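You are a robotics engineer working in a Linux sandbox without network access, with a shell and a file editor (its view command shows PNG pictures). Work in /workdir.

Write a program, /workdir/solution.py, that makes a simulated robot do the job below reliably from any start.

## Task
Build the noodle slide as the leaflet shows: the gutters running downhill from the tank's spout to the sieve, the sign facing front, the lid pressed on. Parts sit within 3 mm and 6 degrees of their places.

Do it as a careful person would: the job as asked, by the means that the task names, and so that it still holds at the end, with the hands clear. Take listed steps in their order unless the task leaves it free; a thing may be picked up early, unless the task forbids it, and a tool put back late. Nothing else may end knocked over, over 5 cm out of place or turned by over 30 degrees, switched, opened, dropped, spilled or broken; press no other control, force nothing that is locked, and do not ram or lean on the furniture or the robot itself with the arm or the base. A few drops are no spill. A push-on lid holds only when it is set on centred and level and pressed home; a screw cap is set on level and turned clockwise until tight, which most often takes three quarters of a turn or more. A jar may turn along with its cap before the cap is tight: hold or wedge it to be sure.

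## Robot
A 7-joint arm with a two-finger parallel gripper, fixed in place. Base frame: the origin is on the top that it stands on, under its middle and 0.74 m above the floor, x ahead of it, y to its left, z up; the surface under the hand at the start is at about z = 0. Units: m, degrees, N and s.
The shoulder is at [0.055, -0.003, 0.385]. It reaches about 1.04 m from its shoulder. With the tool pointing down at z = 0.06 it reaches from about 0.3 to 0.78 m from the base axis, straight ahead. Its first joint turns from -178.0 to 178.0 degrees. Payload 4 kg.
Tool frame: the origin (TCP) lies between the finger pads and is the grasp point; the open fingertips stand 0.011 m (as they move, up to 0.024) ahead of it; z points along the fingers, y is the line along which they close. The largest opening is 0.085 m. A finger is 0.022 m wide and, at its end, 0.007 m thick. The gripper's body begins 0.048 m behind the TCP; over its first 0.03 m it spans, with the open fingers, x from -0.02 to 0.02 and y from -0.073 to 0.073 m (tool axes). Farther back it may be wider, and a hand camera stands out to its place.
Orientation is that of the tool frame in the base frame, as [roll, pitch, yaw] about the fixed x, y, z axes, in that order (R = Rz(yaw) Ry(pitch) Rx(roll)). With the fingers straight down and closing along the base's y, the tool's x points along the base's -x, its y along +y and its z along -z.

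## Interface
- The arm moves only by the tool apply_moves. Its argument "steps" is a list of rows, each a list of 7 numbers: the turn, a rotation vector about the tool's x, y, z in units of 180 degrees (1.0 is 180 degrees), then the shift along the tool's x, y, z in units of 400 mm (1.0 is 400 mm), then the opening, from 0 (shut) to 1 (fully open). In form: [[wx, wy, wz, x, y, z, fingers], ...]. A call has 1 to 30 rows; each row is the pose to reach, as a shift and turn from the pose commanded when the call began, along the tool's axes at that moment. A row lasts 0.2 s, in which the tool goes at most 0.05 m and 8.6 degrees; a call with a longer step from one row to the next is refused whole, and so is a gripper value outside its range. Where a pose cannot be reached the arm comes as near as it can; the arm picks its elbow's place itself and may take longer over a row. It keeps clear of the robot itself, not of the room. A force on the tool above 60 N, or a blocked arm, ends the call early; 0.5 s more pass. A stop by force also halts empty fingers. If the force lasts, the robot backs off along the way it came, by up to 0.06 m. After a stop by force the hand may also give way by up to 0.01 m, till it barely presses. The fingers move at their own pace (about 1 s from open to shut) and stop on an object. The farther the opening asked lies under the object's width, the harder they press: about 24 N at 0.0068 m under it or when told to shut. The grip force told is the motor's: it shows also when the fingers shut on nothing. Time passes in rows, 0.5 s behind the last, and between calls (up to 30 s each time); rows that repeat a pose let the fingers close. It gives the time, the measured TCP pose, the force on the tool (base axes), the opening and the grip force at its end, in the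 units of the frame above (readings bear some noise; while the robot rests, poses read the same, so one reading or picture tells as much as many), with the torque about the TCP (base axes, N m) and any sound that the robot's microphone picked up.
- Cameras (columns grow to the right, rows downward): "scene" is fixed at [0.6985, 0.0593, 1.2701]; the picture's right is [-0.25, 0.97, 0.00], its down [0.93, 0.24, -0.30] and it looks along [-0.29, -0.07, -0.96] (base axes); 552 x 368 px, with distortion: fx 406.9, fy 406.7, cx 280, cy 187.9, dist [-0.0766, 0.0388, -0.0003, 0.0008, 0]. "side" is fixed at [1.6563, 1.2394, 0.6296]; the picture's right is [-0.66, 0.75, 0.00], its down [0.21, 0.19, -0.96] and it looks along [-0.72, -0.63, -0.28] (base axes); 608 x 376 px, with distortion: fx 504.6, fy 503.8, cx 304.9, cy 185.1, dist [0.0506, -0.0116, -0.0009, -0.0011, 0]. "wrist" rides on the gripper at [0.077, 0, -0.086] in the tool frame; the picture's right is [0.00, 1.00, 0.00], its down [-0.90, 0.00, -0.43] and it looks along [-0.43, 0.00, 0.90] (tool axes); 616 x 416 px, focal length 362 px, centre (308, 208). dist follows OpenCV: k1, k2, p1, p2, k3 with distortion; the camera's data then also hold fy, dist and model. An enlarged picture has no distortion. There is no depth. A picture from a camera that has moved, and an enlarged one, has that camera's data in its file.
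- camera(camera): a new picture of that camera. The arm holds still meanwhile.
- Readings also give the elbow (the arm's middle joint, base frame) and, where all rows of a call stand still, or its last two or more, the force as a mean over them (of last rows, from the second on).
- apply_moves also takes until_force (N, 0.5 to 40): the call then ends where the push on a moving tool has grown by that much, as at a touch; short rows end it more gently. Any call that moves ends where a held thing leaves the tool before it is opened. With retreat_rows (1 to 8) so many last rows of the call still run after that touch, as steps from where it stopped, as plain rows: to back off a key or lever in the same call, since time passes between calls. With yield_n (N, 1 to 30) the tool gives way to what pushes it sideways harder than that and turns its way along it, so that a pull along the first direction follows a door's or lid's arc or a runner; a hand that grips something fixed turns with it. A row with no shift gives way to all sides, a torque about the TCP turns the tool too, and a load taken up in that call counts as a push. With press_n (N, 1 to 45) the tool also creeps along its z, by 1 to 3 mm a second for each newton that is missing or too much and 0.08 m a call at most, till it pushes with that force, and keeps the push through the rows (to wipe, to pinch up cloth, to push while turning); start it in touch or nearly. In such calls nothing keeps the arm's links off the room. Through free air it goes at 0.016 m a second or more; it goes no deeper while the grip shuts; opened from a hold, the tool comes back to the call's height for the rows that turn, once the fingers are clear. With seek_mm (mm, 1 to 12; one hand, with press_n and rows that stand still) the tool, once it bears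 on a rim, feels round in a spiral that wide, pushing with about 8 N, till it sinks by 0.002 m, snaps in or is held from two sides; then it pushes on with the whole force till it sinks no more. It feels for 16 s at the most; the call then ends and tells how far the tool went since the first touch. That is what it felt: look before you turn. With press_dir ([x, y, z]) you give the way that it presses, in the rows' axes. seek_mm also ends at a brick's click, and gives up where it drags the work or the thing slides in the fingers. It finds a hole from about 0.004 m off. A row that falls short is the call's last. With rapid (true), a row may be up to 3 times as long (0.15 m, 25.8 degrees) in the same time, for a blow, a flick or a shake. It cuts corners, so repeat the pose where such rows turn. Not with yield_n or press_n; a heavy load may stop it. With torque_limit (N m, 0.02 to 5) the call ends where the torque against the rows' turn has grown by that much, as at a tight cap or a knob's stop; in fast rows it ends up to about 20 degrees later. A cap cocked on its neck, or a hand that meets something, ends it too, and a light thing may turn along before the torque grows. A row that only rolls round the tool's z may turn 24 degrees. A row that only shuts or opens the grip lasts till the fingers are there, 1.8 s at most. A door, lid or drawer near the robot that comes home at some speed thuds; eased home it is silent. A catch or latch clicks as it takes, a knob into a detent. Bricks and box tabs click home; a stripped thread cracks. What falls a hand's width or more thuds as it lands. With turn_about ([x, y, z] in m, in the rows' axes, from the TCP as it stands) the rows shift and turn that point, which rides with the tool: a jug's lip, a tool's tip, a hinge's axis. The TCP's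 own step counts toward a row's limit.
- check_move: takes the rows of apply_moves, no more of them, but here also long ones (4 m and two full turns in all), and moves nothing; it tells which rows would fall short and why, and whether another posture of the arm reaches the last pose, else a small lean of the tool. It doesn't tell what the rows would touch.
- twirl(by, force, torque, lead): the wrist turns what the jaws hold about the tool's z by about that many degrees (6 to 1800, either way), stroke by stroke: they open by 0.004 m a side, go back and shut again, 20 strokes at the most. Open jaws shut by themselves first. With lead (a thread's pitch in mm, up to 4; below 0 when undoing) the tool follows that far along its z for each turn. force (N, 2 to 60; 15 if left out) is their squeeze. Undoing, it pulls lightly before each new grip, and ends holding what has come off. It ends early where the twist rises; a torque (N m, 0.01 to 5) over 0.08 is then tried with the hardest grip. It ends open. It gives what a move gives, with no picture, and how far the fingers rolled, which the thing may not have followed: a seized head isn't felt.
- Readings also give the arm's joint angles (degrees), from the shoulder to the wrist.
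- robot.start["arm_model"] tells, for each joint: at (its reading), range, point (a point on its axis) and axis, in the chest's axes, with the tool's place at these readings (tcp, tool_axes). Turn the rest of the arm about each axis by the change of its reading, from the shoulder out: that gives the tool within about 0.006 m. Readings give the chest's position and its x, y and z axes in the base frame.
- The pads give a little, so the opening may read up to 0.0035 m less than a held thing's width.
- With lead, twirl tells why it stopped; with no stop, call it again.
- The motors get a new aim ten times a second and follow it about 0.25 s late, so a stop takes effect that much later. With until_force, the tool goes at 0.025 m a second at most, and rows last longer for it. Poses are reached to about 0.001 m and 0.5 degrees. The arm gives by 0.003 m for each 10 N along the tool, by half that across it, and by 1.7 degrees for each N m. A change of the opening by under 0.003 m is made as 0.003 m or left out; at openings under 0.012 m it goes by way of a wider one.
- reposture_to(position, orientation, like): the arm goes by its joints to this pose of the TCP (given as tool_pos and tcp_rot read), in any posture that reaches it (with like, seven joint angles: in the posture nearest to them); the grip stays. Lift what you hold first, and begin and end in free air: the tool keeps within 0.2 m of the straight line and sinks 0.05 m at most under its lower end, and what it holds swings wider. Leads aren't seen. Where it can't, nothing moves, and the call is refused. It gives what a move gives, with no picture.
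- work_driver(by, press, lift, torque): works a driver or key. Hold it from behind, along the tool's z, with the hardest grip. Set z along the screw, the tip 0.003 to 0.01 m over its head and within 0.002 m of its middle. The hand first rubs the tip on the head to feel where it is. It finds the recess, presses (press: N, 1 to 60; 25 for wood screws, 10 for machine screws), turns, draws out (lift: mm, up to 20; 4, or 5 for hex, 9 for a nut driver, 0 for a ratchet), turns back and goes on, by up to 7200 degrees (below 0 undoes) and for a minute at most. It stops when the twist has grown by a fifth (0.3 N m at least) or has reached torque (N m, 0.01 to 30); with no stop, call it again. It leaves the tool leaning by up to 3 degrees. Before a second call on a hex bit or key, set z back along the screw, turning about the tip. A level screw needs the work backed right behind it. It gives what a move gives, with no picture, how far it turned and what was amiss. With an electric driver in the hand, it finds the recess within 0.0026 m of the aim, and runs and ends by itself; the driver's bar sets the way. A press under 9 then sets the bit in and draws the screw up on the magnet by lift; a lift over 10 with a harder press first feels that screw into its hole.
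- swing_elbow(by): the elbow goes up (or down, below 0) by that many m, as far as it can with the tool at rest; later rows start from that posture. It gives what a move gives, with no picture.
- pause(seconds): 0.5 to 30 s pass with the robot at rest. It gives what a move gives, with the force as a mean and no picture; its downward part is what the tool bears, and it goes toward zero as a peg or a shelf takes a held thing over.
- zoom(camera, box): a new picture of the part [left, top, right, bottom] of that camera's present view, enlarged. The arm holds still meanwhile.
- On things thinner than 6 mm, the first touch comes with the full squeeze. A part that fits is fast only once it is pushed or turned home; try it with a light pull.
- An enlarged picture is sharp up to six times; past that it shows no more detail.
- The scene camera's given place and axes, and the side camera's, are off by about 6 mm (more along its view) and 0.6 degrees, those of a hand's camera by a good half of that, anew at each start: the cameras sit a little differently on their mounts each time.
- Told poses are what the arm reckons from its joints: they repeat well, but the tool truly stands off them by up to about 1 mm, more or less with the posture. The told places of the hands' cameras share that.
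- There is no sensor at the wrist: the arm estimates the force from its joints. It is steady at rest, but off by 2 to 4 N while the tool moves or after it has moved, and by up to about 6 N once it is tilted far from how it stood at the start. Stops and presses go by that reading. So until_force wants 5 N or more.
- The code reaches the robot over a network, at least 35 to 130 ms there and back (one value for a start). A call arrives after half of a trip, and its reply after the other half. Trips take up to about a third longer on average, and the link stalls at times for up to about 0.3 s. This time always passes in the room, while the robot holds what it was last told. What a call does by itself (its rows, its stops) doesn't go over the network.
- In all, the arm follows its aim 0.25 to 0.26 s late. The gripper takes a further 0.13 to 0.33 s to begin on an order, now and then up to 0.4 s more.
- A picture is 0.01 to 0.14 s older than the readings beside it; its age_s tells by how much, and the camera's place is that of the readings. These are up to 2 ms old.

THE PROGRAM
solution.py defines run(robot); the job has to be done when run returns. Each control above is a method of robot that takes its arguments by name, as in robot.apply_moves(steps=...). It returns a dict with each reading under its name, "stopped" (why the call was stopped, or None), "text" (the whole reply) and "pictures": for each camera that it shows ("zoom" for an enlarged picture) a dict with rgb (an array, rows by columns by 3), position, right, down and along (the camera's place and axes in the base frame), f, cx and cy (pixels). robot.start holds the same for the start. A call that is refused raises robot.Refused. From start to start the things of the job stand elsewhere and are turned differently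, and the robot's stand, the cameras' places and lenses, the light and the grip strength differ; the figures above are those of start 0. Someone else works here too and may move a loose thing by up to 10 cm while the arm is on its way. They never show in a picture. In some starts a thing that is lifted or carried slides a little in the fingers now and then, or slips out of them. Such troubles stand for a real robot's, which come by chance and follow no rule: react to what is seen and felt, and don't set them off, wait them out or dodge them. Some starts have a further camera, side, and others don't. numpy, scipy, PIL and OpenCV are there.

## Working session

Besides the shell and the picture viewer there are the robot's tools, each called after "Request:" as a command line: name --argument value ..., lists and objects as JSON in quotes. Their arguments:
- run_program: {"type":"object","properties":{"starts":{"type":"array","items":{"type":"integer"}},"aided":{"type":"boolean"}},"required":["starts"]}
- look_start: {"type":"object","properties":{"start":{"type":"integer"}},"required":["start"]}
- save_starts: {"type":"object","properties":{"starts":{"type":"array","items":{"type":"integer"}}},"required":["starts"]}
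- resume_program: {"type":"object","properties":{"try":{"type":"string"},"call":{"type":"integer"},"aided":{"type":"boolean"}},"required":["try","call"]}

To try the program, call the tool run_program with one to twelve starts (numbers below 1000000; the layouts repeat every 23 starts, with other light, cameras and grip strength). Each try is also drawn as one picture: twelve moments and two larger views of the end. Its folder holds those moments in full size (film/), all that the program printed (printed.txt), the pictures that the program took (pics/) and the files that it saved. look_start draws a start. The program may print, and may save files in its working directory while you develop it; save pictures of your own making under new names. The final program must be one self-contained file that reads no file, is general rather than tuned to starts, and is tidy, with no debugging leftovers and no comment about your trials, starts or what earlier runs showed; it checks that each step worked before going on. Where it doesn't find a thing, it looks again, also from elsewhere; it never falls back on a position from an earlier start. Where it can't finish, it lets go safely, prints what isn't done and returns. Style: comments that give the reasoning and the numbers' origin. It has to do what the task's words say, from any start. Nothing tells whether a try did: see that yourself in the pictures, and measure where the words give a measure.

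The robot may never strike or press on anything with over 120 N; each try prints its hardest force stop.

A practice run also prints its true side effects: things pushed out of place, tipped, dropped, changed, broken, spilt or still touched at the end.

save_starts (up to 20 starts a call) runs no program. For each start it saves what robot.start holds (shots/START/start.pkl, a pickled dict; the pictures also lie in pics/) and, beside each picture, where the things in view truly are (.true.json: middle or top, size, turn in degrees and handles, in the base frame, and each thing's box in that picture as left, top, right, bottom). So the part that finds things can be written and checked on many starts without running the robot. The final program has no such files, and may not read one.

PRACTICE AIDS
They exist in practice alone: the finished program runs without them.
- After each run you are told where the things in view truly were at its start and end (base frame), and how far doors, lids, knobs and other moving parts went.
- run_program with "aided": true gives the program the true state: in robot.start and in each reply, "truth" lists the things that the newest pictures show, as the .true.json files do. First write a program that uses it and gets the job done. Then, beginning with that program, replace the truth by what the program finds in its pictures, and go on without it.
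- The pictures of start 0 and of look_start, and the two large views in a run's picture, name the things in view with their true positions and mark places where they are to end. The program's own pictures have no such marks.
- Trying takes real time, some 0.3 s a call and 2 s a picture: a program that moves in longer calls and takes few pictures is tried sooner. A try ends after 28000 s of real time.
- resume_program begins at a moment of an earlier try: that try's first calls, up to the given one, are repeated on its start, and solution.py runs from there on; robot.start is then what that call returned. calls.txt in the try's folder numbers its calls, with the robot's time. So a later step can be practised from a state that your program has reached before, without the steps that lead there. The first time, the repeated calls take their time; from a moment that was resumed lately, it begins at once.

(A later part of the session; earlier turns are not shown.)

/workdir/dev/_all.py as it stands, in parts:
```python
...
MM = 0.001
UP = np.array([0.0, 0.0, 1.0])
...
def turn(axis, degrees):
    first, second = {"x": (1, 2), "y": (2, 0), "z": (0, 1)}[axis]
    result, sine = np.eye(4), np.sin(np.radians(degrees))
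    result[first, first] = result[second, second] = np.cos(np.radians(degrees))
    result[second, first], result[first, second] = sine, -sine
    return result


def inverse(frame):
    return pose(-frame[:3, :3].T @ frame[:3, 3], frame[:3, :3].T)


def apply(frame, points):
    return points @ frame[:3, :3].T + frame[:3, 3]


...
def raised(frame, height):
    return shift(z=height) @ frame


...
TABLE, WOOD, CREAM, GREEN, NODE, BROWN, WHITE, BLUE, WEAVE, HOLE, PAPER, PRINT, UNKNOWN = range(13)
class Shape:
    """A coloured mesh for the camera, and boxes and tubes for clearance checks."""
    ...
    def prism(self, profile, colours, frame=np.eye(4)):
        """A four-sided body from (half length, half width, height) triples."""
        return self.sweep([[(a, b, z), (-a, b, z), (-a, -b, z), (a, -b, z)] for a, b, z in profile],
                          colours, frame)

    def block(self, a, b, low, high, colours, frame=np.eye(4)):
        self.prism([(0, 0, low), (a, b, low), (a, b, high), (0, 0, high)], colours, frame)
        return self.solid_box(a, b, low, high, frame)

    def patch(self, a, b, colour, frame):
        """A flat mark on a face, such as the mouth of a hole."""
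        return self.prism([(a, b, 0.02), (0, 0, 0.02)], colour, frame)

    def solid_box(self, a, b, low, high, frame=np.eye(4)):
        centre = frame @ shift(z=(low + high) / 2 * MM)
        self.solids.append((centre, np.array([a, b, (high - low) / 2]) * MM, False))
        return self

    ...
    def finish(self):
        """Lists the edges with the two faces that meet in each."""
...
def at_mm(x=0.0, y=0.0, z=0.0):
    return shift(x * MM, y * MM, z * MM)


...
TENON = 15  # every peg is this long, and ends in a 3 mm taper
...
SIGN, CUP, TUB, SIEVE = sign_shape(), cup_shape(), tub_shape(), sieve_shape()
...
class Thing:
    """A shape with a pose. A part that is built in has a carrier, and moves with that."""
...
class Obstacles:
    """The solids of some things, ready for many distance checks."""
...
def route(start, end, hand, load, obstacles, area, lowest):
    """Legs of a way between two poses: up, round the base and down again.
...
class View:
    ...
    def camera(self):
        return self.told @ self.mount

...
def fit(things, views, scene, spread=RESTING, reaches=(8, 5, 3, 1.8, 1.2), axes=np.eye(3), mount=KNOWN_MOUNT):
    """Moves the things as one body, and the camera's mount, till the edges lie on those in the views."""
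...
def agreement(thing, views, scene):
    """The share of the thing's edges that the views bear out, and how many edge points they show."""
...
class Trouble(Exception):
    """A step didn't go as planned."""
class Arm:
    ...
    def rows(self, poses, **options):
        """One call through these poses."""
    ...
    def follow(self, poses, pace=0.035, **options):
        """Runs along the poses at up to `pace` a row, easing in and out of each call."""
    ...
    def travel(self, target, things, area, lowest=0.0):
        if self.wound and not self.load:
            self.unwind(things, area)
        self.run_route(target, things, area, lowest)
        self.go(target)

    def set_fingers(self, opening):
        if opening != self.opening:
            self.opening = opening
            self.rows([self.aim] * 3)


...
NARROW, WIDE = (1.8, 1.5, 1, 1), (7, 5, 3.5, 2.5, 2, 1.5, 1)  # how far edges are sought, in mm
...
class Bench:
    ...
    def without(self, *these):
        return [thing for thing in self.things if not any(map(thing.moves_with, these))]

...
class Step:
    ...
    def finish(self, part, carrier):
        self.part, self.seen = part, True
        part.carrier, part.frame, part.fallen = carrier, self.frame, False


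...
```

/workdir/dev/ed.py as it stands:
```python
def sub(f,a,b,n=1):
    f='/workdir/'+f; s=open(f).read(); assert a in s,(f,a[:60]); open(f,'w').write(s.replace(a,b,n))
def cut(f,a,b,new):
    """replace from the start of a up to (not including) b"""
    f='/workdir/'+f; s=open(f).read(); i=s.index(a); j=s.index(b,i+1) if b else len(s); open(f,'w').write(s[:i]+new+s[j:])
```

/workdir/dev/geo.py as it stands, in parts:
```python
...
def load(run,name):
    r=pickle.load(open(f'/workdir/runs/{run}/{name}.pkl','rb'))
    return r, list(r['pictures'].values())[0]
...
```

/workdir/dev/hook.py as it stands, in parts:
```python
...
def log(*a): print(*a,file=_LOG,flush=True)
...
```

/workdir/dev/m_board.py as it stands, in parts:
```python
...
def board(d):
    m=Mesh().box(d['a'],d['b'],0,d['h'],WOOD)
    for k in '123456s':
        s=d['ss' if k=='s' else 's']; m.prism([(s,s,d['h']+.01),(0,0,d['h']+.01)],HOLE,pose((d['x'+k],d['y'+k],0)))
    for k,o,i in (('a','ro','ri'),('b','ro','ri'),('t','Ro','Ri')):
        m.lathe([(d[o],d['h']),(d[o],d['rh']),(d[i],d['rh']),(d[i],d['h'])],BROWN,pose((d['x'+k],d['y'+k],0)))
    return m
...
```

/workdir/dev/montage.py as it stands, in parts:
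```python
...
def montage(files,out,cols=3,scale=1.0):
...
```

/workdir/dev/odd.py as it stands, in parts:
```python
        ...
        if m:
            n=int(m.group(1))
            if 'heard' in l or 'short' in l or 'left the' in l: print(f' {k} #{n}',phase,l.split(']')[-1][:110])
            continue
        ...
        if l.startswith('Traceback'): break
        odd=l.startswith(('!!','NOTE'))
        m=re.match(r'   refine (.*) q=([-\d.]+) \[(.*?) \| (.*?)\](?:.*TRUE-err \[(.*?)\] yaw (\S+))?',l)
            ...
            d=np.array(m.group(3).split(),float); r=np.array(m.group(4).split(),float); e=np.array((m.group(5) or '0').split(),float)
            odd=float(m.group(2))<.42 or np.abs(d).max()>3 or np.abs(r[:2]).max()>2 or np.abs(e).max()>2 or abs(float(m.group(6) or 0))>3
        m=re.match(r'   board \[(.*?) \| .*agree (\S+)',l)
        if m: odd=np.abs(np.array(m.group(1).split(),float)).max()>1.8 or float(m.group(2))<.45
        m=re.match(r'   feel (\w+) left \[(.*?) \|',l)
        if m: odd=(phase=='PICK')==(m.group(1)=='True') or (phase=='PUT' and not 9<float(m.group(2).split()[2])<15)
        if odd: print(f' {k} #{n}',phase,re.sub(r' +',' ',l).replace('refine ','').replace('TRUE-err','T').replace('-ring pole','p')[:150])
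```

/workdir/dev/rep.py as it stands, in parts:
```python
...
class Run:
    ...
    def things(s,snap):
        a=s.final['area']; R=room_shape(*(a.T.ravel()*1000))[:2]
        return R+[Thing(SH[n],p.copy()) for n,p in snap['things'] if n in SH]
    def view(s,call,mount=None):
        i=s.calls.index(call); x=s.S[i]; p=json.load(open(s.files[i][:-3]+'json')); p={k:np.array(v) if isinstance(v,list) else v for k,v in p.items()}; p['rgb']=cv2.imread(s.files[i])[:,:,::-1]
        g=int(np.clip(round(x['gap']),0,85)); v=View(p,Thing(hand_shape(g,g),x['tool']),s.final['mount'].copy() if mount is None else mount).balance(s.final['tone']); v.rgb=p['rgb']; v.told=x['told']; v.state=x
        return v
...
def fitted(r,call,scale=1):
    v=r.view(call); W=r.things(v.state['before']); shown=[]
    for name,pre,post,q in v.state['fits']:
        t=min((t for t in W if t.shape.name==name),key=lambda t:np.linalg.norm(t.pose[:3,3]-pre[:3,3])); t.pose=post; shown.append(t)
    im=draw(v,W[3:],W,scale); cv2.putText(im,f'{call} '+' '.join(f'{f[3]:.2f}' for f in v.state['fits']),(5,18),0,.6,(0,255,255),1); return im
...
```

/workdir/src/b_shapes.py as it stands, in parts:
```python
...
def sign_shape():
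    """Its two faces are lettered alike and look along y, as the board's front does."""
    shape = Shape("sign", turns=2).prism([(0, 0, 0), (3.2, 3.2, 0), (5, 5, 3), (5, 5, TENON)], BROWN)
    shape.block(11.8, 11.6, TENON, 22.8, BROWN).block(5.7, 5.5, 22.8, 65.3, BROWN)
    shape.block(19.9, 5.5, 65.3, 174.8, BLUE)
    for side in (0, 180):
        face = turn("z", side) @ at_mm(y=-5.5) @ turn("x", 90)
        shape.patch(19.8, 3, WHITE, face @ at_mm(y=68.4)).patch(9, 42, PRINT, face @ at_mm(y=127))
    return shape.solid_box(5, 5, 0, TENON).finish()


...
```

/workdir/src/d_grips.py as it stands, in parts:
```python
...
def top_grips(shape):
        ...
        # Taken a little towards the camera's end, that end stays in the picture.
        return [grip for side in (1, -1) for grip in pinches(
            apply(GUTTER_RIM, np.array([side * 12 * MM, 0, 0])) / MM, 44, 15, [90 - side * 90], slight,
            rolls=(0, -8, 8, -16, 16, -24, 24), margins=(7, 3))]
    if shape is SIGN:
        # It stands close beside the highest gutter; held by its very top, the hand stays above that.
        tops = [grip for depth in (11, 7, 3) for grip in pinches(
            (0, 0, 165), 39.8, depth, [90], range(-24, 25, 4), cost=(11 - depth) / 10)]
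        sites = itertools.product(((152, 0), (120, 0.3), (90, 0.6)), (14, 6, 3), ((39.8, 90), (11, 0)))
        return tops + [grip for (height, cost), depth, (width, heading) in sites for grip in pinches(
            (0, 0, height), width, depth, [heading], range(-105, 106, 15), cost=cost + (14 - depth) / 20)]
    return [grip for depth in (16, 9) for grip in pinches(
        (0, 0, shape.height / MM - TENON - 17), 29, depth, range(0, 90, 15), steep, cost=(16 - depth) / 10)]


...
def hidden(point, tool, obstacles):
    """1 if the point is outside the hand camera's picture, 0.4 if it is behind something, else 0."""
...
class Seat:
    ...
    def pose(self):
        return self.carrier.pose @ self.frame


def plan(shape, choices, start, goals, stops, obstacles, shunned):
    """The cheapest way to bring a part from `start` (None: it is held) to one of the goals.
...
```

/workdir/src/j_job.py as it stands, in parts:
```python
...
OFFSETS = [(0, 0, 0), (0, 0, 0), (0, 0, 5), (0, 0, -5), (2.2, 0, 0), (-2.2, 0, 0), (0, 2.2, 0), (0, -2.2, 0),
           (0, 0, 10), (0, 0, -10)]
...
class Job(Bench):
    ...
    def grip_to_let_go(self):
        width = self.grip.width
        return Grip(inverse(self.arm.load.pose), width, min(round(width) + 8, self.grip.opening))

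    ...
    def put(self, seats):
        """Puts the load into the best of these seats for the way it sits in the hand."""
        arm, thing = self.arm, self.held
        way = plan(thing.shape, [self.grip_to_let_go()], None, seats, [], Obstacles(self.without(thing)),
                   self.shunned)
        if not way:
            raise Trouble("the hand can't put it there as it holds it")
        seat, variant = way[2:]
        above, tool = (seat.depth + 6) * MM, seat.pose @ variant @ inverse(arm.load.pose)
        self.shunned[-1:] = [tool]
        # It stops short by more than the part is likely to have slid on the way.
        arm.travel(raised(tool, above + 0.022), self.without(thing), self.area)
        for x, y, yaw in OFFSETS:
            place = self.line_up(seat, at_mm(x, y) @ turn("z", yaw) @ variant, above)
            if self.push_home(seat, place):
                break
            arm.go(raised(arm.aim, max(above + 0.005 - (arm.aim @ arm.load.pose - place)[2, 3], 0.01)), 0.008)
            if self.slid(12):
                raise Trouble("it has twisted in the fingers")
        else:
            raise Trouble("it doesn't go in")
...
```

```bash
cd /workdir; python dev/odd.py 020 | cut -c1-140
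```

```text
== 020_start3
 0 #34  NOTE stock done 0 missing [] cpu 25
 17 #444 PUT NOTE detour table [346.3 -575.6 13.1 | 30.3 113.0 108.2]
 17 #467 PUT  board [-0.6 -0.5 0.2 | 0.0 0.0 -0.2] agree 0.00 0
 17 #470 PUT  sign q=0.58 [3.0 6.8 31.5 | -23.0 14.8 -1.0] 
 17 #470 PUT  board [-0.6 -0.5 0.2 | 0.0 0.0 -0.2] agree 0.00 0
 17 #474 PUT  sign q=0.18 [0.1 -0.9 0.6 | -0.3 -0.1 0.4] 
 17 #474 PUT  sign q=0.59 [1.3 2.0 -11.8 | 13.1 -7.2 0.4] 
 17 #474 PUT  board [-0.6 -0.5 0.2 | 0.0 0.0 -0.2] agree 0.00 0
 17 #476 PUT  board [-0.6 -0.5 0.2 | 0.0 0.0 -0.2] agree 0.00 0
 17 #480 PUT NOTE detour rack [139.7 269.7 7.3 | 0.0 -0.0 90.1]
 17 #501 PUT  rack q=0.00 [0.0 0.0 0.0 | 0.0 0.0 0.0] 
 17 #501 PUT  board [-0.6 -0.5 0.2 | 0.0 0.0 -0.2] agree 0.00 0
 17 #504 PUT  board [-0.6 -0.5 0.2 | 0.0 0.0 -0.2] agree 0.00 0
 17 #509 PUT  board [-0.6 -0.5 0.2 | 0.0 0.0 -0.2] agree 0.00 0
 18 #560 PUT  stopped in row 14: the force on the tool heard: snap
 18 #560 PUT  feel True left [3.2 0.4 22.9 | 0.2 -1.1 0.1]
 18 #587 PUT NOTE stock done 18 missing [] cpu 134
== 020_start4
 0 #36  NOTE stock done 0 missing [] cpu 25
 1 #40 PICK  cup q=0.00 [-1.3 2.5 -0.0 | -0.0 -0.0 -0.1] T [22.5 88.8 0.4] yaw 0.0 tilt 0
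 1 #40 PICK !! TROUBLE in grasp it isn't where it was
 1 #66 PICK NOTE search cup 1 merit 0.80 agree 0.61 [507.1 154.6 0.3 | 0.0 0.0 6.3] T [ 0.1 -0.4 0.3] yaw 0.0 tilt 0
 1 #75 PICK NOTE stock done 0 missing [] cpu 28
 6 #194 PUT  feel True left [-0.1 -0.1 23.7 | 0.1 -0.1 -0.2]
 18 #466 PUT NOTE detour rack [199.5 389.4 7.3 | 0.1 -0.0 150.0]
 18 #486 PUT  rack q=0.00 [0.0 0.0 0.0 | 0.0 0.0 0.0] 
 18 #486 PUT  board [0.4 0.5 -0.2 | 0.1 -0.2 -0.1] agree 0.00 0
 18 #488 PUT  rack q=0.00 [0.0 0.0 0.0 | 0.0 0.0 0.0] 
 18 #488 PUT  board [0.4 0.5 -0.2 | 0.1 -0.2 -0.1] agree 0.00 0
 18 #490 PUT  rack q=0.00 [0.0 0.0 0.0 | 0.0 0.0 0.0] 
 18 #490 PUT  board [0.4 0.5 -0.2 | 0.1 -0.2 -0.1] agree 0.00 0
 18 #492 PUT  feel True left [0.2 0.5 23.7 | 0.1 0.1 -0.3]
 18 #494 PUT  rack q=0.00 [0.0 0.0 0.0 | 0.0 0.0 0.0] 
 18 #494 PUT  board [0.4 0.5 -0.2 | 0.1 -0.2 -0.1] agree 0.00 0
 18 #496 PUT  rack q=0.00 [0.0 0.0 0.0 | 0.0 0.0 0.0] 
 18 #496 PUT  board [0.4 0.5 -0.2 | 0.1 -0.2 -0.1] agree 0.00 0
 18 #498 PUT  feel True left [0.4 0.3 22.9 | 0.0 0.5 0.3]
 18 #500 PUT  rack q=0.00 [0.0 0.0 0.0 | 0.0 0.0 0.0] 
 18 #500 PUT  board [0.4 0.5 -0.2 | 0.1 -0.2 -0.1] agree 0.00 0
 18 #502 PUT  rack q=0.00 [0.0 0.0 0.0 | 0.0 0.0 0.0] 
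 18 #502 PUT  board [0.4 0.5 -0.2 | 0.1 -0.2 -0.1] agree 0.00 0
 18 #504 PUT  feel True left [0.7 -0.1 22.9 | 0.1 -0.1 0.1]
 18 #506 PUT  rack q=0.00 [0.0 0.0 0.0 | 0.0 0.0 0.0] 
 18 #506 PUT  board [0.4 0.5 -0.2 | 0.1 -0.2 -0.1] agree 0.00 0
 18 #508 PUT  rack q=0.00 [0.0 0.0 0.0 | 0.0 0.0 0.0] 
 18 #508 PUT  board [0.4 0.5 -0.2 | 0.1 -0.2 -0.1] agree 0.00 0
 18 #510 PUT  feel True left [0.9 -0.3 22.7 | -0.0 0.3 0.2]
 18 #514 PUT  rack q=0.00 [0.0 0.0 0.0 | 0.0 0.0 0.0] 
 18 #514 PUT  board [0.4 0.5 -0.2 | 0.1 -0.2 -0.1] agree 0.00 0
 18 #516 PUT  rack q=0.00 [0.0 0.0 0.0 | 0.0 0.0 0.0] 
 18 #516 PUT  board [0.4 0.5 -0.2 | 0.1 -0.2 -0.1] agree 0.00 0
 18 #518 PUT  feel True left [0.6 -0.2 22.9 | 0.0 0.1 -0.1]
 18 #520 PUT  rack q=0.00 [0.0 0.0 0.0 | 0.0 0.0 0.0] 
 18 #520 PUT  board [0.4 0.5 -0.2 | 0.1 -0.2 -0.1] agree 0.00 0
 18 #522 PUT  rack q=0.00 [0.0 0.0 0.0 | 0.0 0.0 0.0] 
 18 #522 PUT  board [0.4 0.5 -0.2 | 0.1 -0.2 -0.1] agree 0.00 0
 18 #524 PUT  feel True left [0.3 0.5 7.5 | -0.1 0.2 -0.1]
 18 #528 PUT  rack q=0.00 [0.0 0.0 0.0 | 0.0 0.0 0.0] 
 18 #528 PUT  board [0.4 0.5 -0.2 | 0.1 -0.2 -0.1] agree 0.00 0
 19 #577 PUT  stopped in row 14: the force on the tool heard: snap
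 19 #577 PUT  feel True left [2.3 -3.2 23.0 | -0.5 -0.6 -0.2]
 19 #603 PUT NOTE stock done 18 missing [] cpu 93
== 020_start5
 0 #35  NOTE stock done 0 missing [] cpu 25
 10 #277 PUT  feel True left [1.0 0.2 26.6 | 0.3 -0.2 0.2]
 10 #279 PUT  6p q=0.83 [-3.1 -1.2 0.2 | -0.3 0.8 -0.1] T [1.1 0.7 0.4] yaw -0.5 tilt 1
 11 #298 PICK  gutter q=0.18 [-2.0 41.2 0.0 | -0.0 0.0 3.2] T [-37.4 -19.8 -5.7] yaw 1.1 tilt 23
 11 #298 PICK !! TROUBLE in grasp it isn't where it was
 11 #323 PICK NOTE search gutter 1 merit 1.19 agree 0.84 [201.2 -342.7 0.1 | 0.0 0.0 87.6] T [ 0.2 -0.7 -0.1] yaw -0.4 tilt 0
 11 #333 PICK NOTE stock done 10 missing [] cpu 69
 18 #479 PUT NOTE detour table [372.3 -485.0 13.1 | 71.1 -71.1 -68.1]
 18 #505 PUT  board [-1.0 1.0 0.2 | 0.1 0.1 -0.5] agree 0.00 0
 18 #507 PUT  board [-1.0 1.0 0.2 | 0.1 0.1 -0.5] agree 0.00 0
 18 #511 PUT NOTE detour rack [139.9 330.7 6.7 | 0.0 0.1 90.2]
 18 #529 PUT  rack q=0.00 [0.0 0.0 0.0 | 0.0 0.0 0.0] 
 18 #529 PUT  board [-1.0 1.0 0.2 | 0.1 0.1 -0.5] agree 0.00 0
 18 #531 PUT  board [-1.0 1.0 0.2 | 0.1 0.1 -0.5] agree 0.00 0
 18 #536 PUT  board [-1.0 1.0 0.2 | 0.1 0.1 -0.5] agree 0.00 0
 18 #553 PUT  sign q=0.66 [-10.5 -1.1 4.0 | -0.5 4.4 -0.7] 
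 18 #557 PUT  feel True left [0.7 -0.1 30.0 | 0.1 0.0 -0.0]
 18 #559 PUT  sign q=0.67 [10.5 0.6 -4.2 | 0.2 -4.5 -0.2] 
 18 #561 PUT  sign q=0.84 [-21.3 -0.1 -0.8 | -0.3 6.7 0.6] 
 18 #561 PUT  board [0.3 0.5 -0.1 | 0.0 0.0 -0.0] agree 0.38 5
 18 #561 PUT !! TROUBLE in put the hand can't put it there as it holds it
 18 #562 PUT NOTE wander 4
 18 #570 PUT  sign q=0.30 [0.3 0.9 0.2 | 0.0 -0.3 0.0] 
 18 #570 PUT  sign q=0.72 [9.2 16.9 2.2 | 5.9 -2.4 -0.5] 
 18 #602 PUT NOTE stock done 16 missing [] cpu 121
 19 #621 PUT  sign q=0.68 [-10.1 0.6 4.1 | 0.2 4.3 -0.9] 
 19 #627 PUT  feel True left [1.1 0.0 29.7 | 0.1 -0.1 0.1]
 19 #634 PUT  feel True left [0.8 -0.0 29.1 | -0.0 -0.3 -0.3]
 19 #638 PUT  sign q=0.71 [14.4 -1.4 -3.1 | -0.5 -5.7 0.4] 
 19 #640 PUT  board [0.1 0.1 -0.0 | -0.0 0.0 -0.1] agree 0.38 3
 19 #642 PUT  feel True left [0.7 -0.0 25.5 | 0.2 -0.2 0.1]
 19 #644 PUT  board [0.3 0.2 -0.0 | 0.0 0.0 -0.0] agree 0.24 5
 19 #648 PUT  feel True left [1.2 0.3 24.2 | -0.1 -0.3 -0.0]
 19 #652 PUT  sign q=0.65 [-5.2 0.3 -12.7 | -0.1 -1.6 0.8] 
 19 #656 PUT  sign q=0.00 [0.0 0.0 0.0 | 0.0 0.0 0.0] 
 19 #656 PUT  sign q=0.90 [-0.1 0.7 6.6 | 0.4 -0.4 4.6] 
 19 #658 PUT  feel True left [2.0 0.5 17.6 | 0.0 -0.1 -0.1]
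 19 #659 PUT !! TROUBLE in put it has twisted in the fingers
 19 #667 PUT  sign q=0.28 [-0.1 -1.4 0.2 | -0.5 0.6 -1.0] 
 19 #667 PUT  sign q=0.69 [-0.3 -6.9 7.8 | -7.4 -0.5 -7.5] 
 19 #669 PUT  board [0.0 0.3 0.0 | 0.0 -0.0 0.0] agree 0.00 0
 19 #672 PUT  sign q=0.65 [-0.8 -3.1 0.0 | -1.1 0.3 -0.6] 
 19 #697 PUT NOTE stock done 16 missing [] cpu 141
 21 #749 PUT  stopped in row 14: the force on the tool heard: snap
 21 #749 PUT  feel True left [2.9 1.1 24.0 | 0.2 -0.8 0.3]
 21 #775 PUT NOTE stock done 18 missing [] cpu 153
== 020_start6
 0 #33  NOTE stock done 0 missing [] cpu 25
 14 #363 PICK  gutter q=0.01 [-0.8 0.1 0.0 | -0.0 0.0 0.1] T [-84.4 33.7 0.3] yaw 2.3 tilt 0
 14 #363 PICK !! TROUBLE in grasp it isn't where it was
 14 #388 PICK NOTE search gutter 1 merit 1.22 agree 0.85 [225.5 -416.6 0.2 | 0.0 0.0 89.3] T [-0.5 0.4 0. ] yaw 0.3 tilt 0
 14 #399 PICK NOTE stock done 13 missing [] cpu 70
 19 #528 PUT  stopped in row 12: the force on the tool heard: snap
 19 #528 PUT  feel True left [1.5 -2.7 23.0 | -0.2 -0.2 -0.3]
 19 #553 PUT NOTE stock done 18 missing [] cpu 89
```

View /workdir/runs/020_start5/film.png

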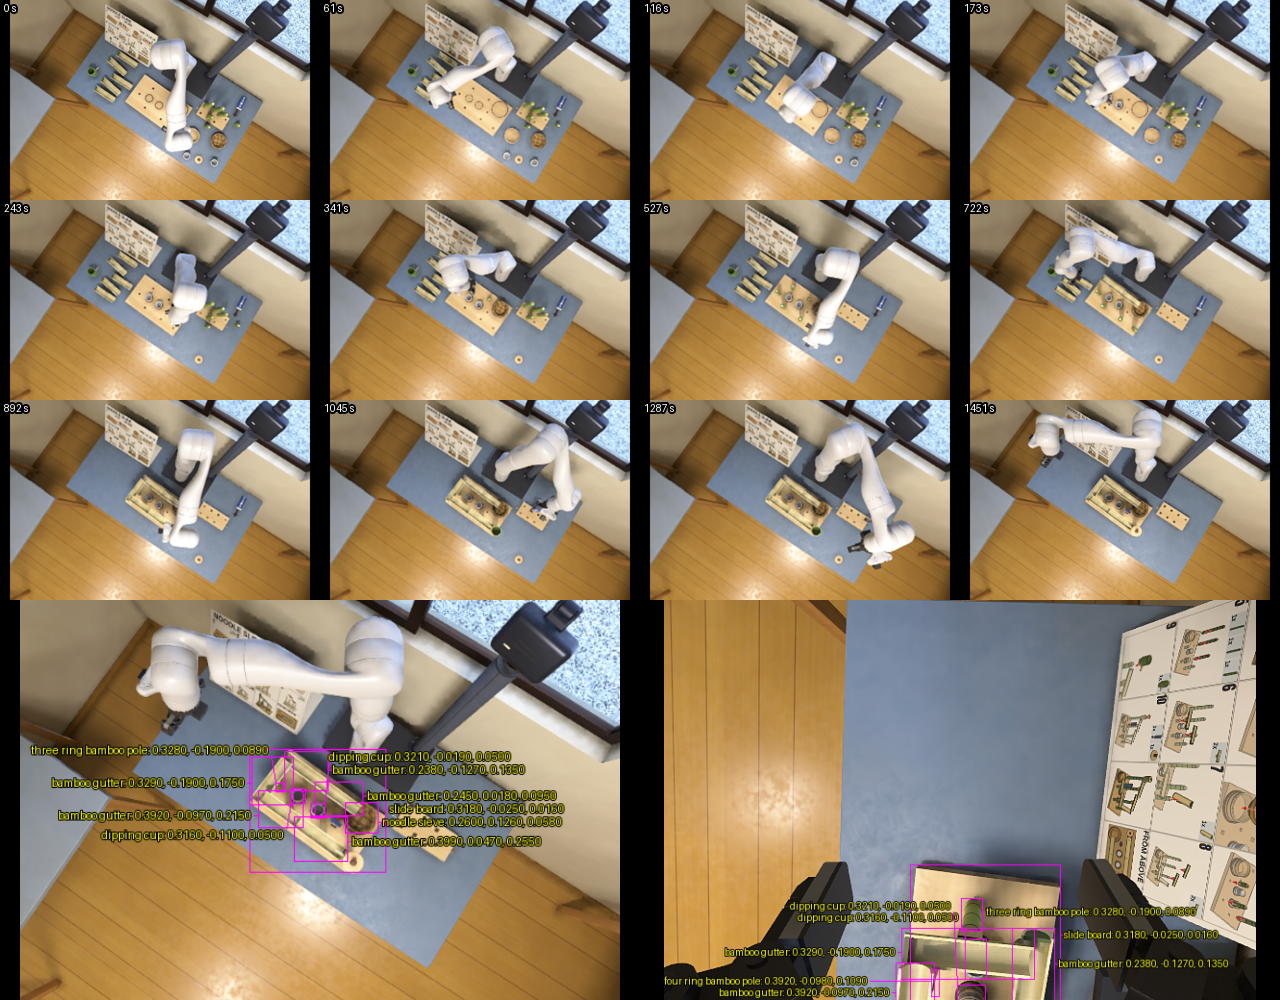

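```bash
cd /workdir; export OMP_NUM_THREADS=1 OPENBLAS_NUM_THREADS=1; awk '/#466 /{f=1} /#494 /{f=0} f' runs/020_start4/log.txt | grep "refine sign\|PICK\|PUT" | cut -c1-130;  awk '/#536 /{f=1} /#562 /{f=0} f' runs/020_start5/log.txt | grep "refine sign\|PICK\|PUT" | cut -c1-130; python - <<'EOF'
import sys; sys.path.insert(0,'/workdir/dev')
from rep import *
r=Run('020_start4'); q=Run('020_start5'); print([c for c in r.calls if 466<c<490],[c for c in q.calls if 536<c<562])
near=lambda r,k:min(r.calls,key=lambda c:abs(c-k))
montage([fitted(r,near(r,k)) for k in (474,479,488)]+[fitted(q,near(q,k)) for k in (546,553,561)],'/workdir/view/a.png',3,1)
EOF
```

```text
 PICK sign [90.9 421.2 19.9 | -118.6 16.9 118.6] opening 29 polar [ 103.92    0.48    0.04    0.01    0.01 -120.14]
   refine sign q=0.83 [0.1 -0.6 0.0 | 0.0 0.0 -0.3] 
   refine sign q=0.84 [0.6 0.2 0.3 | 0.0 0.0 0.2] 
   refine sign q=0.85 [0.3 -1.1 1.3 | -0.1 -0.3 -0.4] 
 PUT sign on rack 1
   refine sign q=0.97 [1.4 -1.0 -0.6 | -0.2 -0.4 0.0] 
   refine sign q=0.99 [1.2 -0.7 -0.5 | -0.2 -0.3 0.0] 
   refine sign q=1.00 [0.8 -0.4 -0.3 | -0.1 -0.2 0.0] 
   refine sign q=0.65 [-0.9 0.0 -0.5 | 0.0 0.5 0.3] 
 PICK sign [140.3 330.9 7.1 | 0.2 0.0 90.2] opening 58 polar [ 79.94   0.34   0.19  -3.79  -0.77 -79.77]
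   refine sign q=0.71 [-0.6 0.3 0.0 | -0.0 -0.1 0.3] 
   refine sign q=0.69 [1.0 -0.2 0.0 | 0.0 -0.1 -0.8] 
   refine sign q=0.70 [0.5 0.2 -0.2 | 0.1 -0.3 0.3] 
   refine sign q=0.70 [0.0 -0.0 -0.2 | -0.0 -0.0 0.0] 
 PUT sign on board 1
   refine sign q=0.57 [-0.6 0.0 0.0 | -0.0 0.3 0.8] 
   refine sign q=0.66 [-10.5 -1.1 4.0 | -0.5 4.4 -0.7] 
   refine sign q=0.68 [-0.2 0.2 -0.0 | 0.0 0.1 0.1] 
   refine sign q=0.68 [-0.1 0.2 -0.0 | 0.1 0.0 -0.0] 
   refine sign q=0.62 [-0.2 0.4 0.1 | 0.2 0.1 -0.1] 
   refine sign q=0.67 [10.5 0.6 -4.2 | 0.2 -4.5 -0.2] 
   refine sign q=0.80 [-0.0 -0.0 0.0 | -0.0 0.0 -0.1] 
   refine sign q=0.84 [-21.3 -0.1 -0.8 | -0.3 6.7 0.6] 
[473, 476, 479, 486, 488] [541, 544, 547, 553, 555, 559, 561]
```

View /workdir/view/a.png

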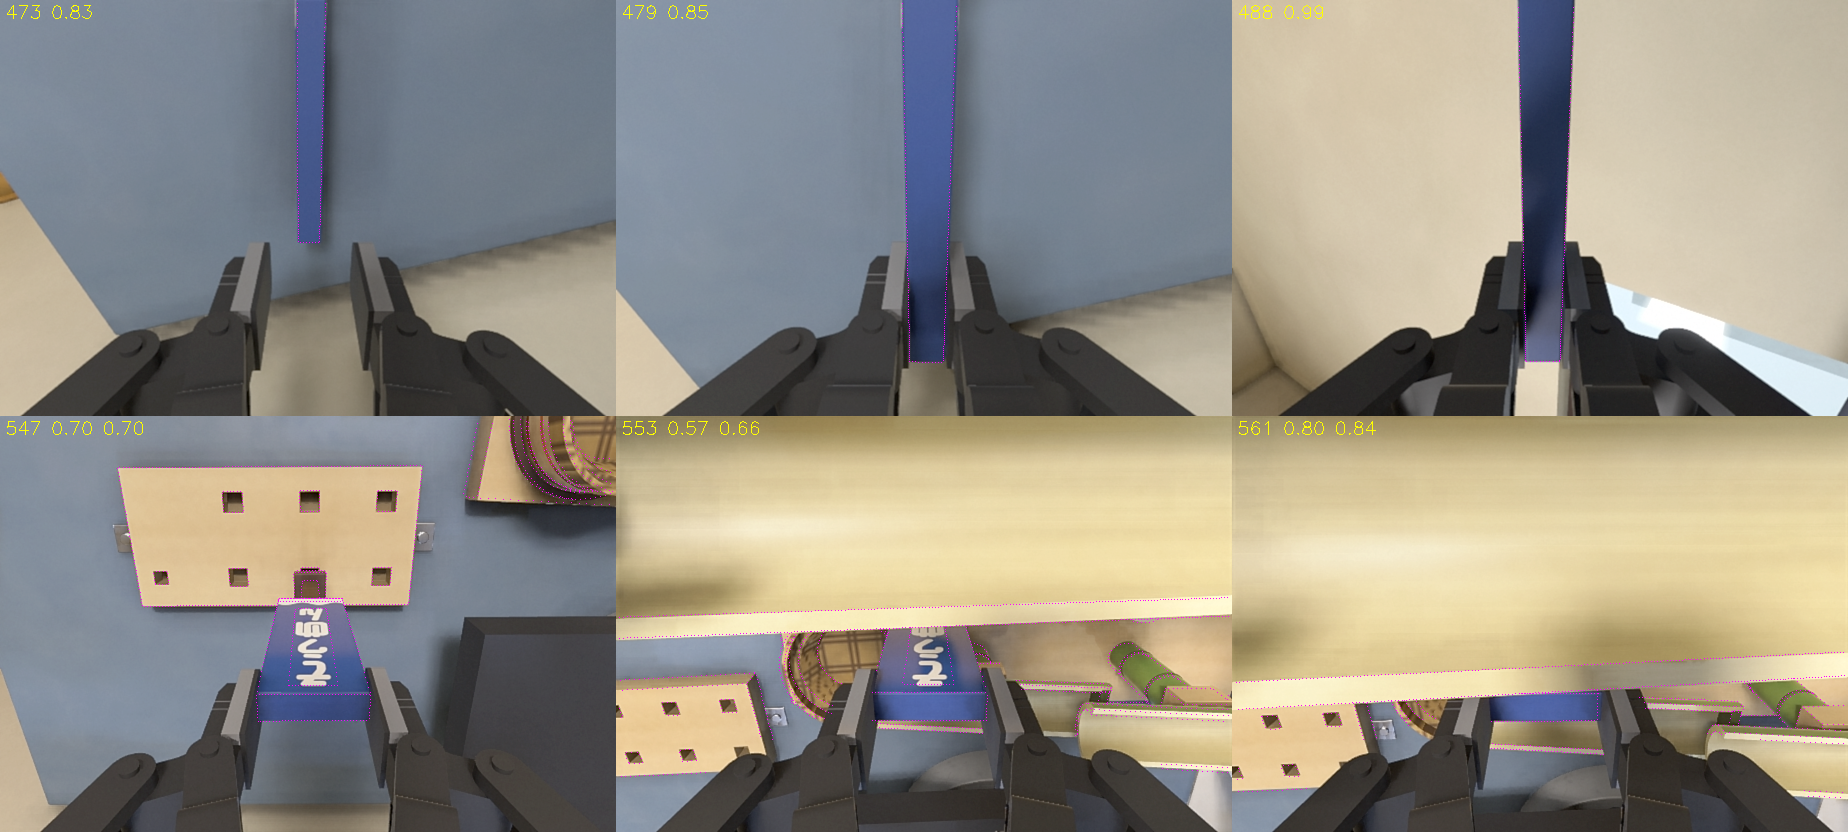

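```bash
cd /workdir/dev; export OMP_NUM_THREADS=1 OPENBLAS_NUM_THREADS=1; cat > t_sign.py <<'EOF'
from rep import *
def mk(t,w,c,st,top=174.8):
    shape = Shape("sign", turns=2).prism([(0, 0, 0), (3.2, 3.2, 0), (5, 5, 3), (5, 5, TENON)], BROWN)
    shape.block(c,c, TENON, 23, BROWN).block(st,st, 23, 65, BROWN)
    shape.block(w, t, 65, top, BLUE)
    for side in (0, 180):
        face = turn("z", side) @ at_mm(y=-t) @ turn("x", 90)
        shape.patch(w-.1, 3, WHITE, face @ at_mm(y=68.4)).patch(9, 42, PRINT, face @ at_mm(y=127))
    return shape.solid_box(5, 5, 0, TENON).finish()
for n,lo,hi in (('020_start4',470,489),('020_start5',480,548),('020_start3',445,540),('020_start6',470,510)):
  r=Run(n)
  for c in [c for c in r.calls if lo<c<hi]:
    v=r.view(c); 
    if not v.state['fits'] or v.state['fits'][0][0]!='sign': continue
    W=[t for t in r.things(v.state['before']) if t.shape is not SIGN]; pre=v.state['fits'][0][1]; out=[]
    for sh in (SIGN,mk(6,20,12,6,175)):
        t=Thing(sh,pre.copy())
        for _ in range(4): fit([t],[v],W+[t],(3,3,3,1,1,2),NARROW)
        d=(inverse(v.camera)[:3,:3]@(t.pose-pre)[:3,3])*1e3
        out.append(f'{d.round(1)} q{agreement(t,[v],W+[t])[0]:.2f}')
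    print(n[-1],c,bool(v.state['load']),*out)
EOF
python t_sign.py
```

```text
4 473 False [  0.1  -1.1 -13. ] q0.98 [0.1 0.5 1.4] q0.98
4 476 False [-0.6 -4.4 -6.1] q0.99 [-0.5 -0.6  4.3] q0.98
4 479 True [ 1.3 -2.2 -9.7] q0.98 [1.1 0.8 1.1] q0.97
4 486 True [-0.  -0.6 -5.2] q1.00 [0.1 2.8 5.6] q1.00
4 488 True [ 0.  -0.5 -3.6] q1.00 [0.1 3.  7.3] q1.00
5 488 False [ 0.2 -0.2  0.8] q0.72 [ 0.1 -0.2  0.9] q0.72
5 492 False [-0.3 -0.1 -0.3] q0.73 [-0.3 -0.6  1.8] q0.73
5 495 True [ 0.3  0.3 -0.2] q0.74 [ 0.3 -0.   1.4] q0.73
5 505 True [ 0.  -0.1 -0. ] q0.74 [ 0.  -0.4  1.1] q0.72
5 507 True [-0.   0.  -0.1] q0.72 [ 0.  -0.3  0.9] q0.70
5 516 False [1.1 0.1 0.5] q0.64 [1.1 0.3 0.3] q0.63
5 519 False [-0.4  0.2 -0.5] q0.67 [-0.4  0.3 -0.7] q0.67
5 522 True [-0.1 -0.1  0.2] q0.72 [-0.   0.1  0.1] q0.71
5 529 True [-0.   0.2 -0.4] q0.71 [-0.1  0.2 -0.2] q0.66
5 531 True [ 0.  0. -0.] q0.69 [-0.  -0.1  0.2] q0.66
5 541 False [-0.2 -0.3  0.1] q0.73 [-0.2 -0.4  3.4] q0.66
5 544 False [ 0.1 -1.4 -0.1] q0.70 [ 0.1 -0.6  1.6] q0.70
5 547 True [-0.2 -0.8  0.6] q0.70 [-0.2  0.4  2.1] q0.69
3 452 False [-0.1 -0.6 -0.3] q0.66 [ 0.  -0.6  0. ] q0.66
3 455 False [0.3 0.7 0.5] q0.57 [0.3 0.6 1.9] q0.58
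3 458 True [0.  0.5 1.1] q0.53 [-0.   0.4  2.2] q0.50
3 467 True [-0.1 -0.3 -0.4] q0.57 [-0.1 -0.3  4.8] q0.53
3 470 True [0.1 0.1 0.2] q0.56 [0.1 0.  3.1] q0.51
3 474 True [ 0.4 -0.5 -3.6] q0.20 [ 0.4  1.7 -2.1] q0.33
3 476 True [ 0.1  0.3 -0.2] q0.58 [-0.2  0.2 -0.5] q0.57
3 486 False [0.2 0.8 0.6] q0.63 [0.3 0.9 0.2] q0.62
3 489 False [-0.4  0.1 -0.5] q0.68 [-0.5  0.3 -1. ] q0.67
3 492 True [ 0.4  0.  -0.2] q0.72 [ 0.4 -0.1  1. ] q0.68
3 501 True [-0.1  0.1  0.2] q0.72 [-0.2  0.1  0.2] q0.69
3 504 True [-0.1  0.  -0. ] q0.72 [-0.2  0.   0. ] q0.70
3 515 False [-0.3 -2.1 -0.8] q0.73 [-0.2 -2.1  2.8] q0.72
3 518 False [ 0.3 -0.5 -0.1] q0.76 [0.3 0.4 1.5] q0.69
3 521 True [-0.5 -1.3  0.3] q0.72 [-0.9 -2.5  8.4] q0.66
3 527 True [-0.  -0.4  1.5] q0.69 [-0.1  0.6  3.1] q0.69
3 529 True [ 0.1 -3.3 -0.7] q0.70 [ 1.3 -5.1  7.2] q0.65
3 534 False [ 0.3 -0.7 -0.2] q0.60 [ 0.3 -1.   2.5] q0.73
6 483 False [ 0.5 -0.6 -0.1] q0.68 [0.5 0.1 2.1] q0.68
6 486 False [ 0.1 -0.1  0.1] q0.71 [ 0.1 -0.2  1.3] q0.69
6 489 True [ 0.2 -0.5  0.1] q0.68 [ 0.3 -1.   1.8] q0.64
6 495 True [ 0.  -0.1  0.2] q0.69 [-0.  -0.6  2.1] q0.67
6 497 True [0.  0.  0.1] q0.70 [ 0.  -0.4  1.8] q0.67
6 503 False [-0.  -1.4  0.2] q0.67 [-0.1 -1.2  2.4] q0.67
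```

```bash
cd /workdir/dev; export OMP_NUM_THREADS=1 OPENBLAS_NUM_THREADS=1; cat > t_sign.py <<'EOF'
from rep import *
def mk(t,w=19.9,top=174.8,t2=None):
    shape = Shape("sign", turns=2).prism([(0, 0, 0), (3.2, 3.2, 0), (5, 5, 3), (5, 5, TENON)], BROWN)
    shape.block(11.8, 11.6, TENON, 22.8, BROWN).block(5.7, 5.5, 22.8, 65.3, BROWN)
    if t2: shape.prism([(0,0,65.3),(w,t,65.3),(w,t,top-1),(w,t2,top),(0,0,top)],BLUE)
    else: shape.block(w, t, 65.3, top, BLUE)
    for side in (0, 180):
        face = turn("z", side) @ at_mm(y=-t) @ turn("x", 90)
        shape.patch(w-.1, 3, WHITE, face @ at_mm(y=68.4)).patch(9, 42, PRINT, face @ at_mm(y=127))
    return shape.solid_box(5, 5, 0, TENON).finish()
V=[SIGN,mk(5.9),mk(5.9,19.7),mk(5.9,19.9,174.8,5.2)]; res=[]
for n,cs in (('020_start4',(473,476,479,486)),('020_start5',(488,492,495,516,519,522,541,544,547)),('020_start3',(452,455,486,489,515,518,521)),('020_start6',(483,486,489,503))):
  r=Run(n)
  for c in cs:
    v=r.view(c); W=[t for t in r.things(v.state['before']) if t.shape is not SIGN]; pre=v.state['fits'][0][1]; out=[]
    for sh in V:
        t=Thing(sh,pre.copy())
        for _ in range(4): fit([t],[v],W+[t],(3,3,3,1,1,2),NARROW)
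        d=(inverse(v.camera)[:3,:3]@(t.pose-pre)[:3,3])*1e3
        out.append((d[2],agreement(t,[v],W+[t])[0]))
    res.append(out)
res=np.array(res); print(res[:,:,0].T.round(1)); print(res[4:,:,1].mean(0))
EOF
python t_sign.py
```

```text
[[-13.   -6.1  -9.7  -5.2   0.8  -0.3  -0.2   0.5  -0.5   0.2   0.1  -0.1   0.6  -0.3   0.5   0.6  -0.5  -0.8  -0.1   0.3  -0.1   0.1   0.1   0.2]
 [ -1.    2.1  -0.4   3.4   1.    0.2   0.5   0.6  -0.3   0.4   2.1   0.5   0.8  -0.3   0.9   0.7  -0.4   1.    0.5   5.9   0.9   0.6   0.9   1.1]
 [ -0.9   1.7  -0.9   3.2   0.7   0.1   0.4   0.1  -0.1   0.5  -0.1  -0.5  -0.1   0.   -0.4   0.4   0.1  -0.7  -0.4   6.1  -0.5   0.3   0.1  -0.2]
 [ -1.1   2.   -0.4   3.4   1.5   0.2   0.5   0.7  -0.3   0.4   0.7  -0.2  -0.1  -0.5   1.1   0.9  -0.3  -0.1  -0.   -1.7   0.2   0.4   0.4   0.4]]
[0.6911 0.6784 0.6755 0.6851]
```

```bash
cd /workdir; cat > /tmp/e8.py <<'EOF'
import sys; sys.path.insert(0,'/workdir/dev')
from ed import *
sub('src/b_shapes.py','''    shape.block(19.9, 5.5, 65.3, 174.8, BLUE)
''','''    shape.prism([(0, 0, 65.3), (19.9, 5.85, 65.3), (19.9, 5.85, 173.8), (19.9, 5.2, 174.8), (0, 0, 174.8)], BLUE)
    shape.solid_box(19.9, 5.85, 65.3, 174.8)
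''')
sub('src/b_shapes.py','at_mm(y=-5.5) @ turn("x", 90)','at_mm(y=-5.85) @ turn("x", 90)')
sub('src/d_grips.py','((39.8, 90), (11, 0))','((39.8, 90), (11.7, 0))')
cut('src/j_job.py','        way = plan(thing.shape, [self.grip_to_let_go()], None','        for x, y, yaw in OFFSETS','''        others = Obstacles(self.without(thing))
        way = plan(thing.shape, [self.grip_to_let_go()], None, seats, [], others, self.shunned)
        if not way:
            raise Trouble("the hand can't put it there as it holds it")
        seat, variant = way[2:]
        tool, foot = seat.pose @ variant @ inverse(arm.load.pose), apply(seat.pose @ variant, 0.03 * UP)
        self.shunned[-1:] = [tool]
        # It is lined up just over the seat, or higher if something there comes between it and the camera.
        above = min((seat.depth + np.arange(6, 110, 20)) * MM,
                    key=lambda height: hidden(foot + height * UP, raised(tool, height), others))
        # It stops short by more than the part is likely to have slid on the way.
        arm.travel(raised(tool, max(above, (seat.depth + 28) * MM)), self.without(thing), self.area)
''')
sub('dev/odd.py',"or float(m.group(2))<.45","or 0<float(m.group(2))<.45")
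sub('dev/odd.py',"odd=float(m.group(2))<.42 or","odd=float(m.group(2))<.42 and m.group(1)!='rack' or")
sub('dev/odd.py',"            if 'heard' in l or","            if 'heard' in l and 'snap' not in l or")
sub('dev/odd.py',"(phase=='PUT' and not 9<float(m.group(2).split()[2])<15)","(phase=='PUT' and not 9<float(m.group(2).split()[2])<15 and 'snap' not in last)")
sub('dev/odd.py',"            n=int(m.group(1))\n","            n=int(m.group(1)); last=l\n")
sub('dev/odd.py',"odd=l.startswith(('!!','NOTE'))","odd=l.startswith(('!!','NOTE')) and not (l.startswith('NOTE stock done') and 'missing []' in l and (k==0 or 'done 18' in l))")
EOF
python /tmp/e8.py; cat > dev/x_drop.py <<'EOF'

# ===== forced drops: the fingers open once in a carry for chosen steps
_RNG=[None]; _DROPPED=set(); _ARMED=[None]
_DROP_P=0.5
_put=Job.put
def _put2(s,seats):
    if _RNG[0] is None: _RNG[0]=np.random.default_rng(int(abs(s.board.pose[0,3])*1e6))
    step=next(x for x in s.steps if not x.part)
    if step not in _DROPPED:
        _DROPPED.add(step)
        if _RNG[0].random()<_DROP_P: _ARMED[0]=_RNG[0].uniform(0.05,0.95)
    return _put(s,seats)
Job.put=_put2
_rr=Arm.run_route
def _rr2(s,target,things,area,lowest=0.0):
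    if _ARMED[0] is not None and s.load:
        share,_ARMED[0]=_ARMED[0],None
        legs=route(s.aim,target,s.hand,s.load,Obstacles(things),area,lowest)
        if legs:
            way=[p for leg in legs for p in leg]; way=way[:max(2,int(share*len(way)))]
            s.follow(way,0.025); log('NOTE FORCED DROP',s.load.shape.name,np.round(s.tool[:3,3],2))
            load,s.load=s.load,None; s.set_fingers(min(85,round(s.gap)+14)); s.rows([s.aim]*3); s.set_fingers(0); s.load=load
            if s.gap<1: raise Trouble('it has slipped out of the fingers')
    return _rr(s,target,things,area,lowest)
Arm.run_route=_rr2
EOF
./build.sh dev/x_drop.py
```

```text
2052 solution.py
```

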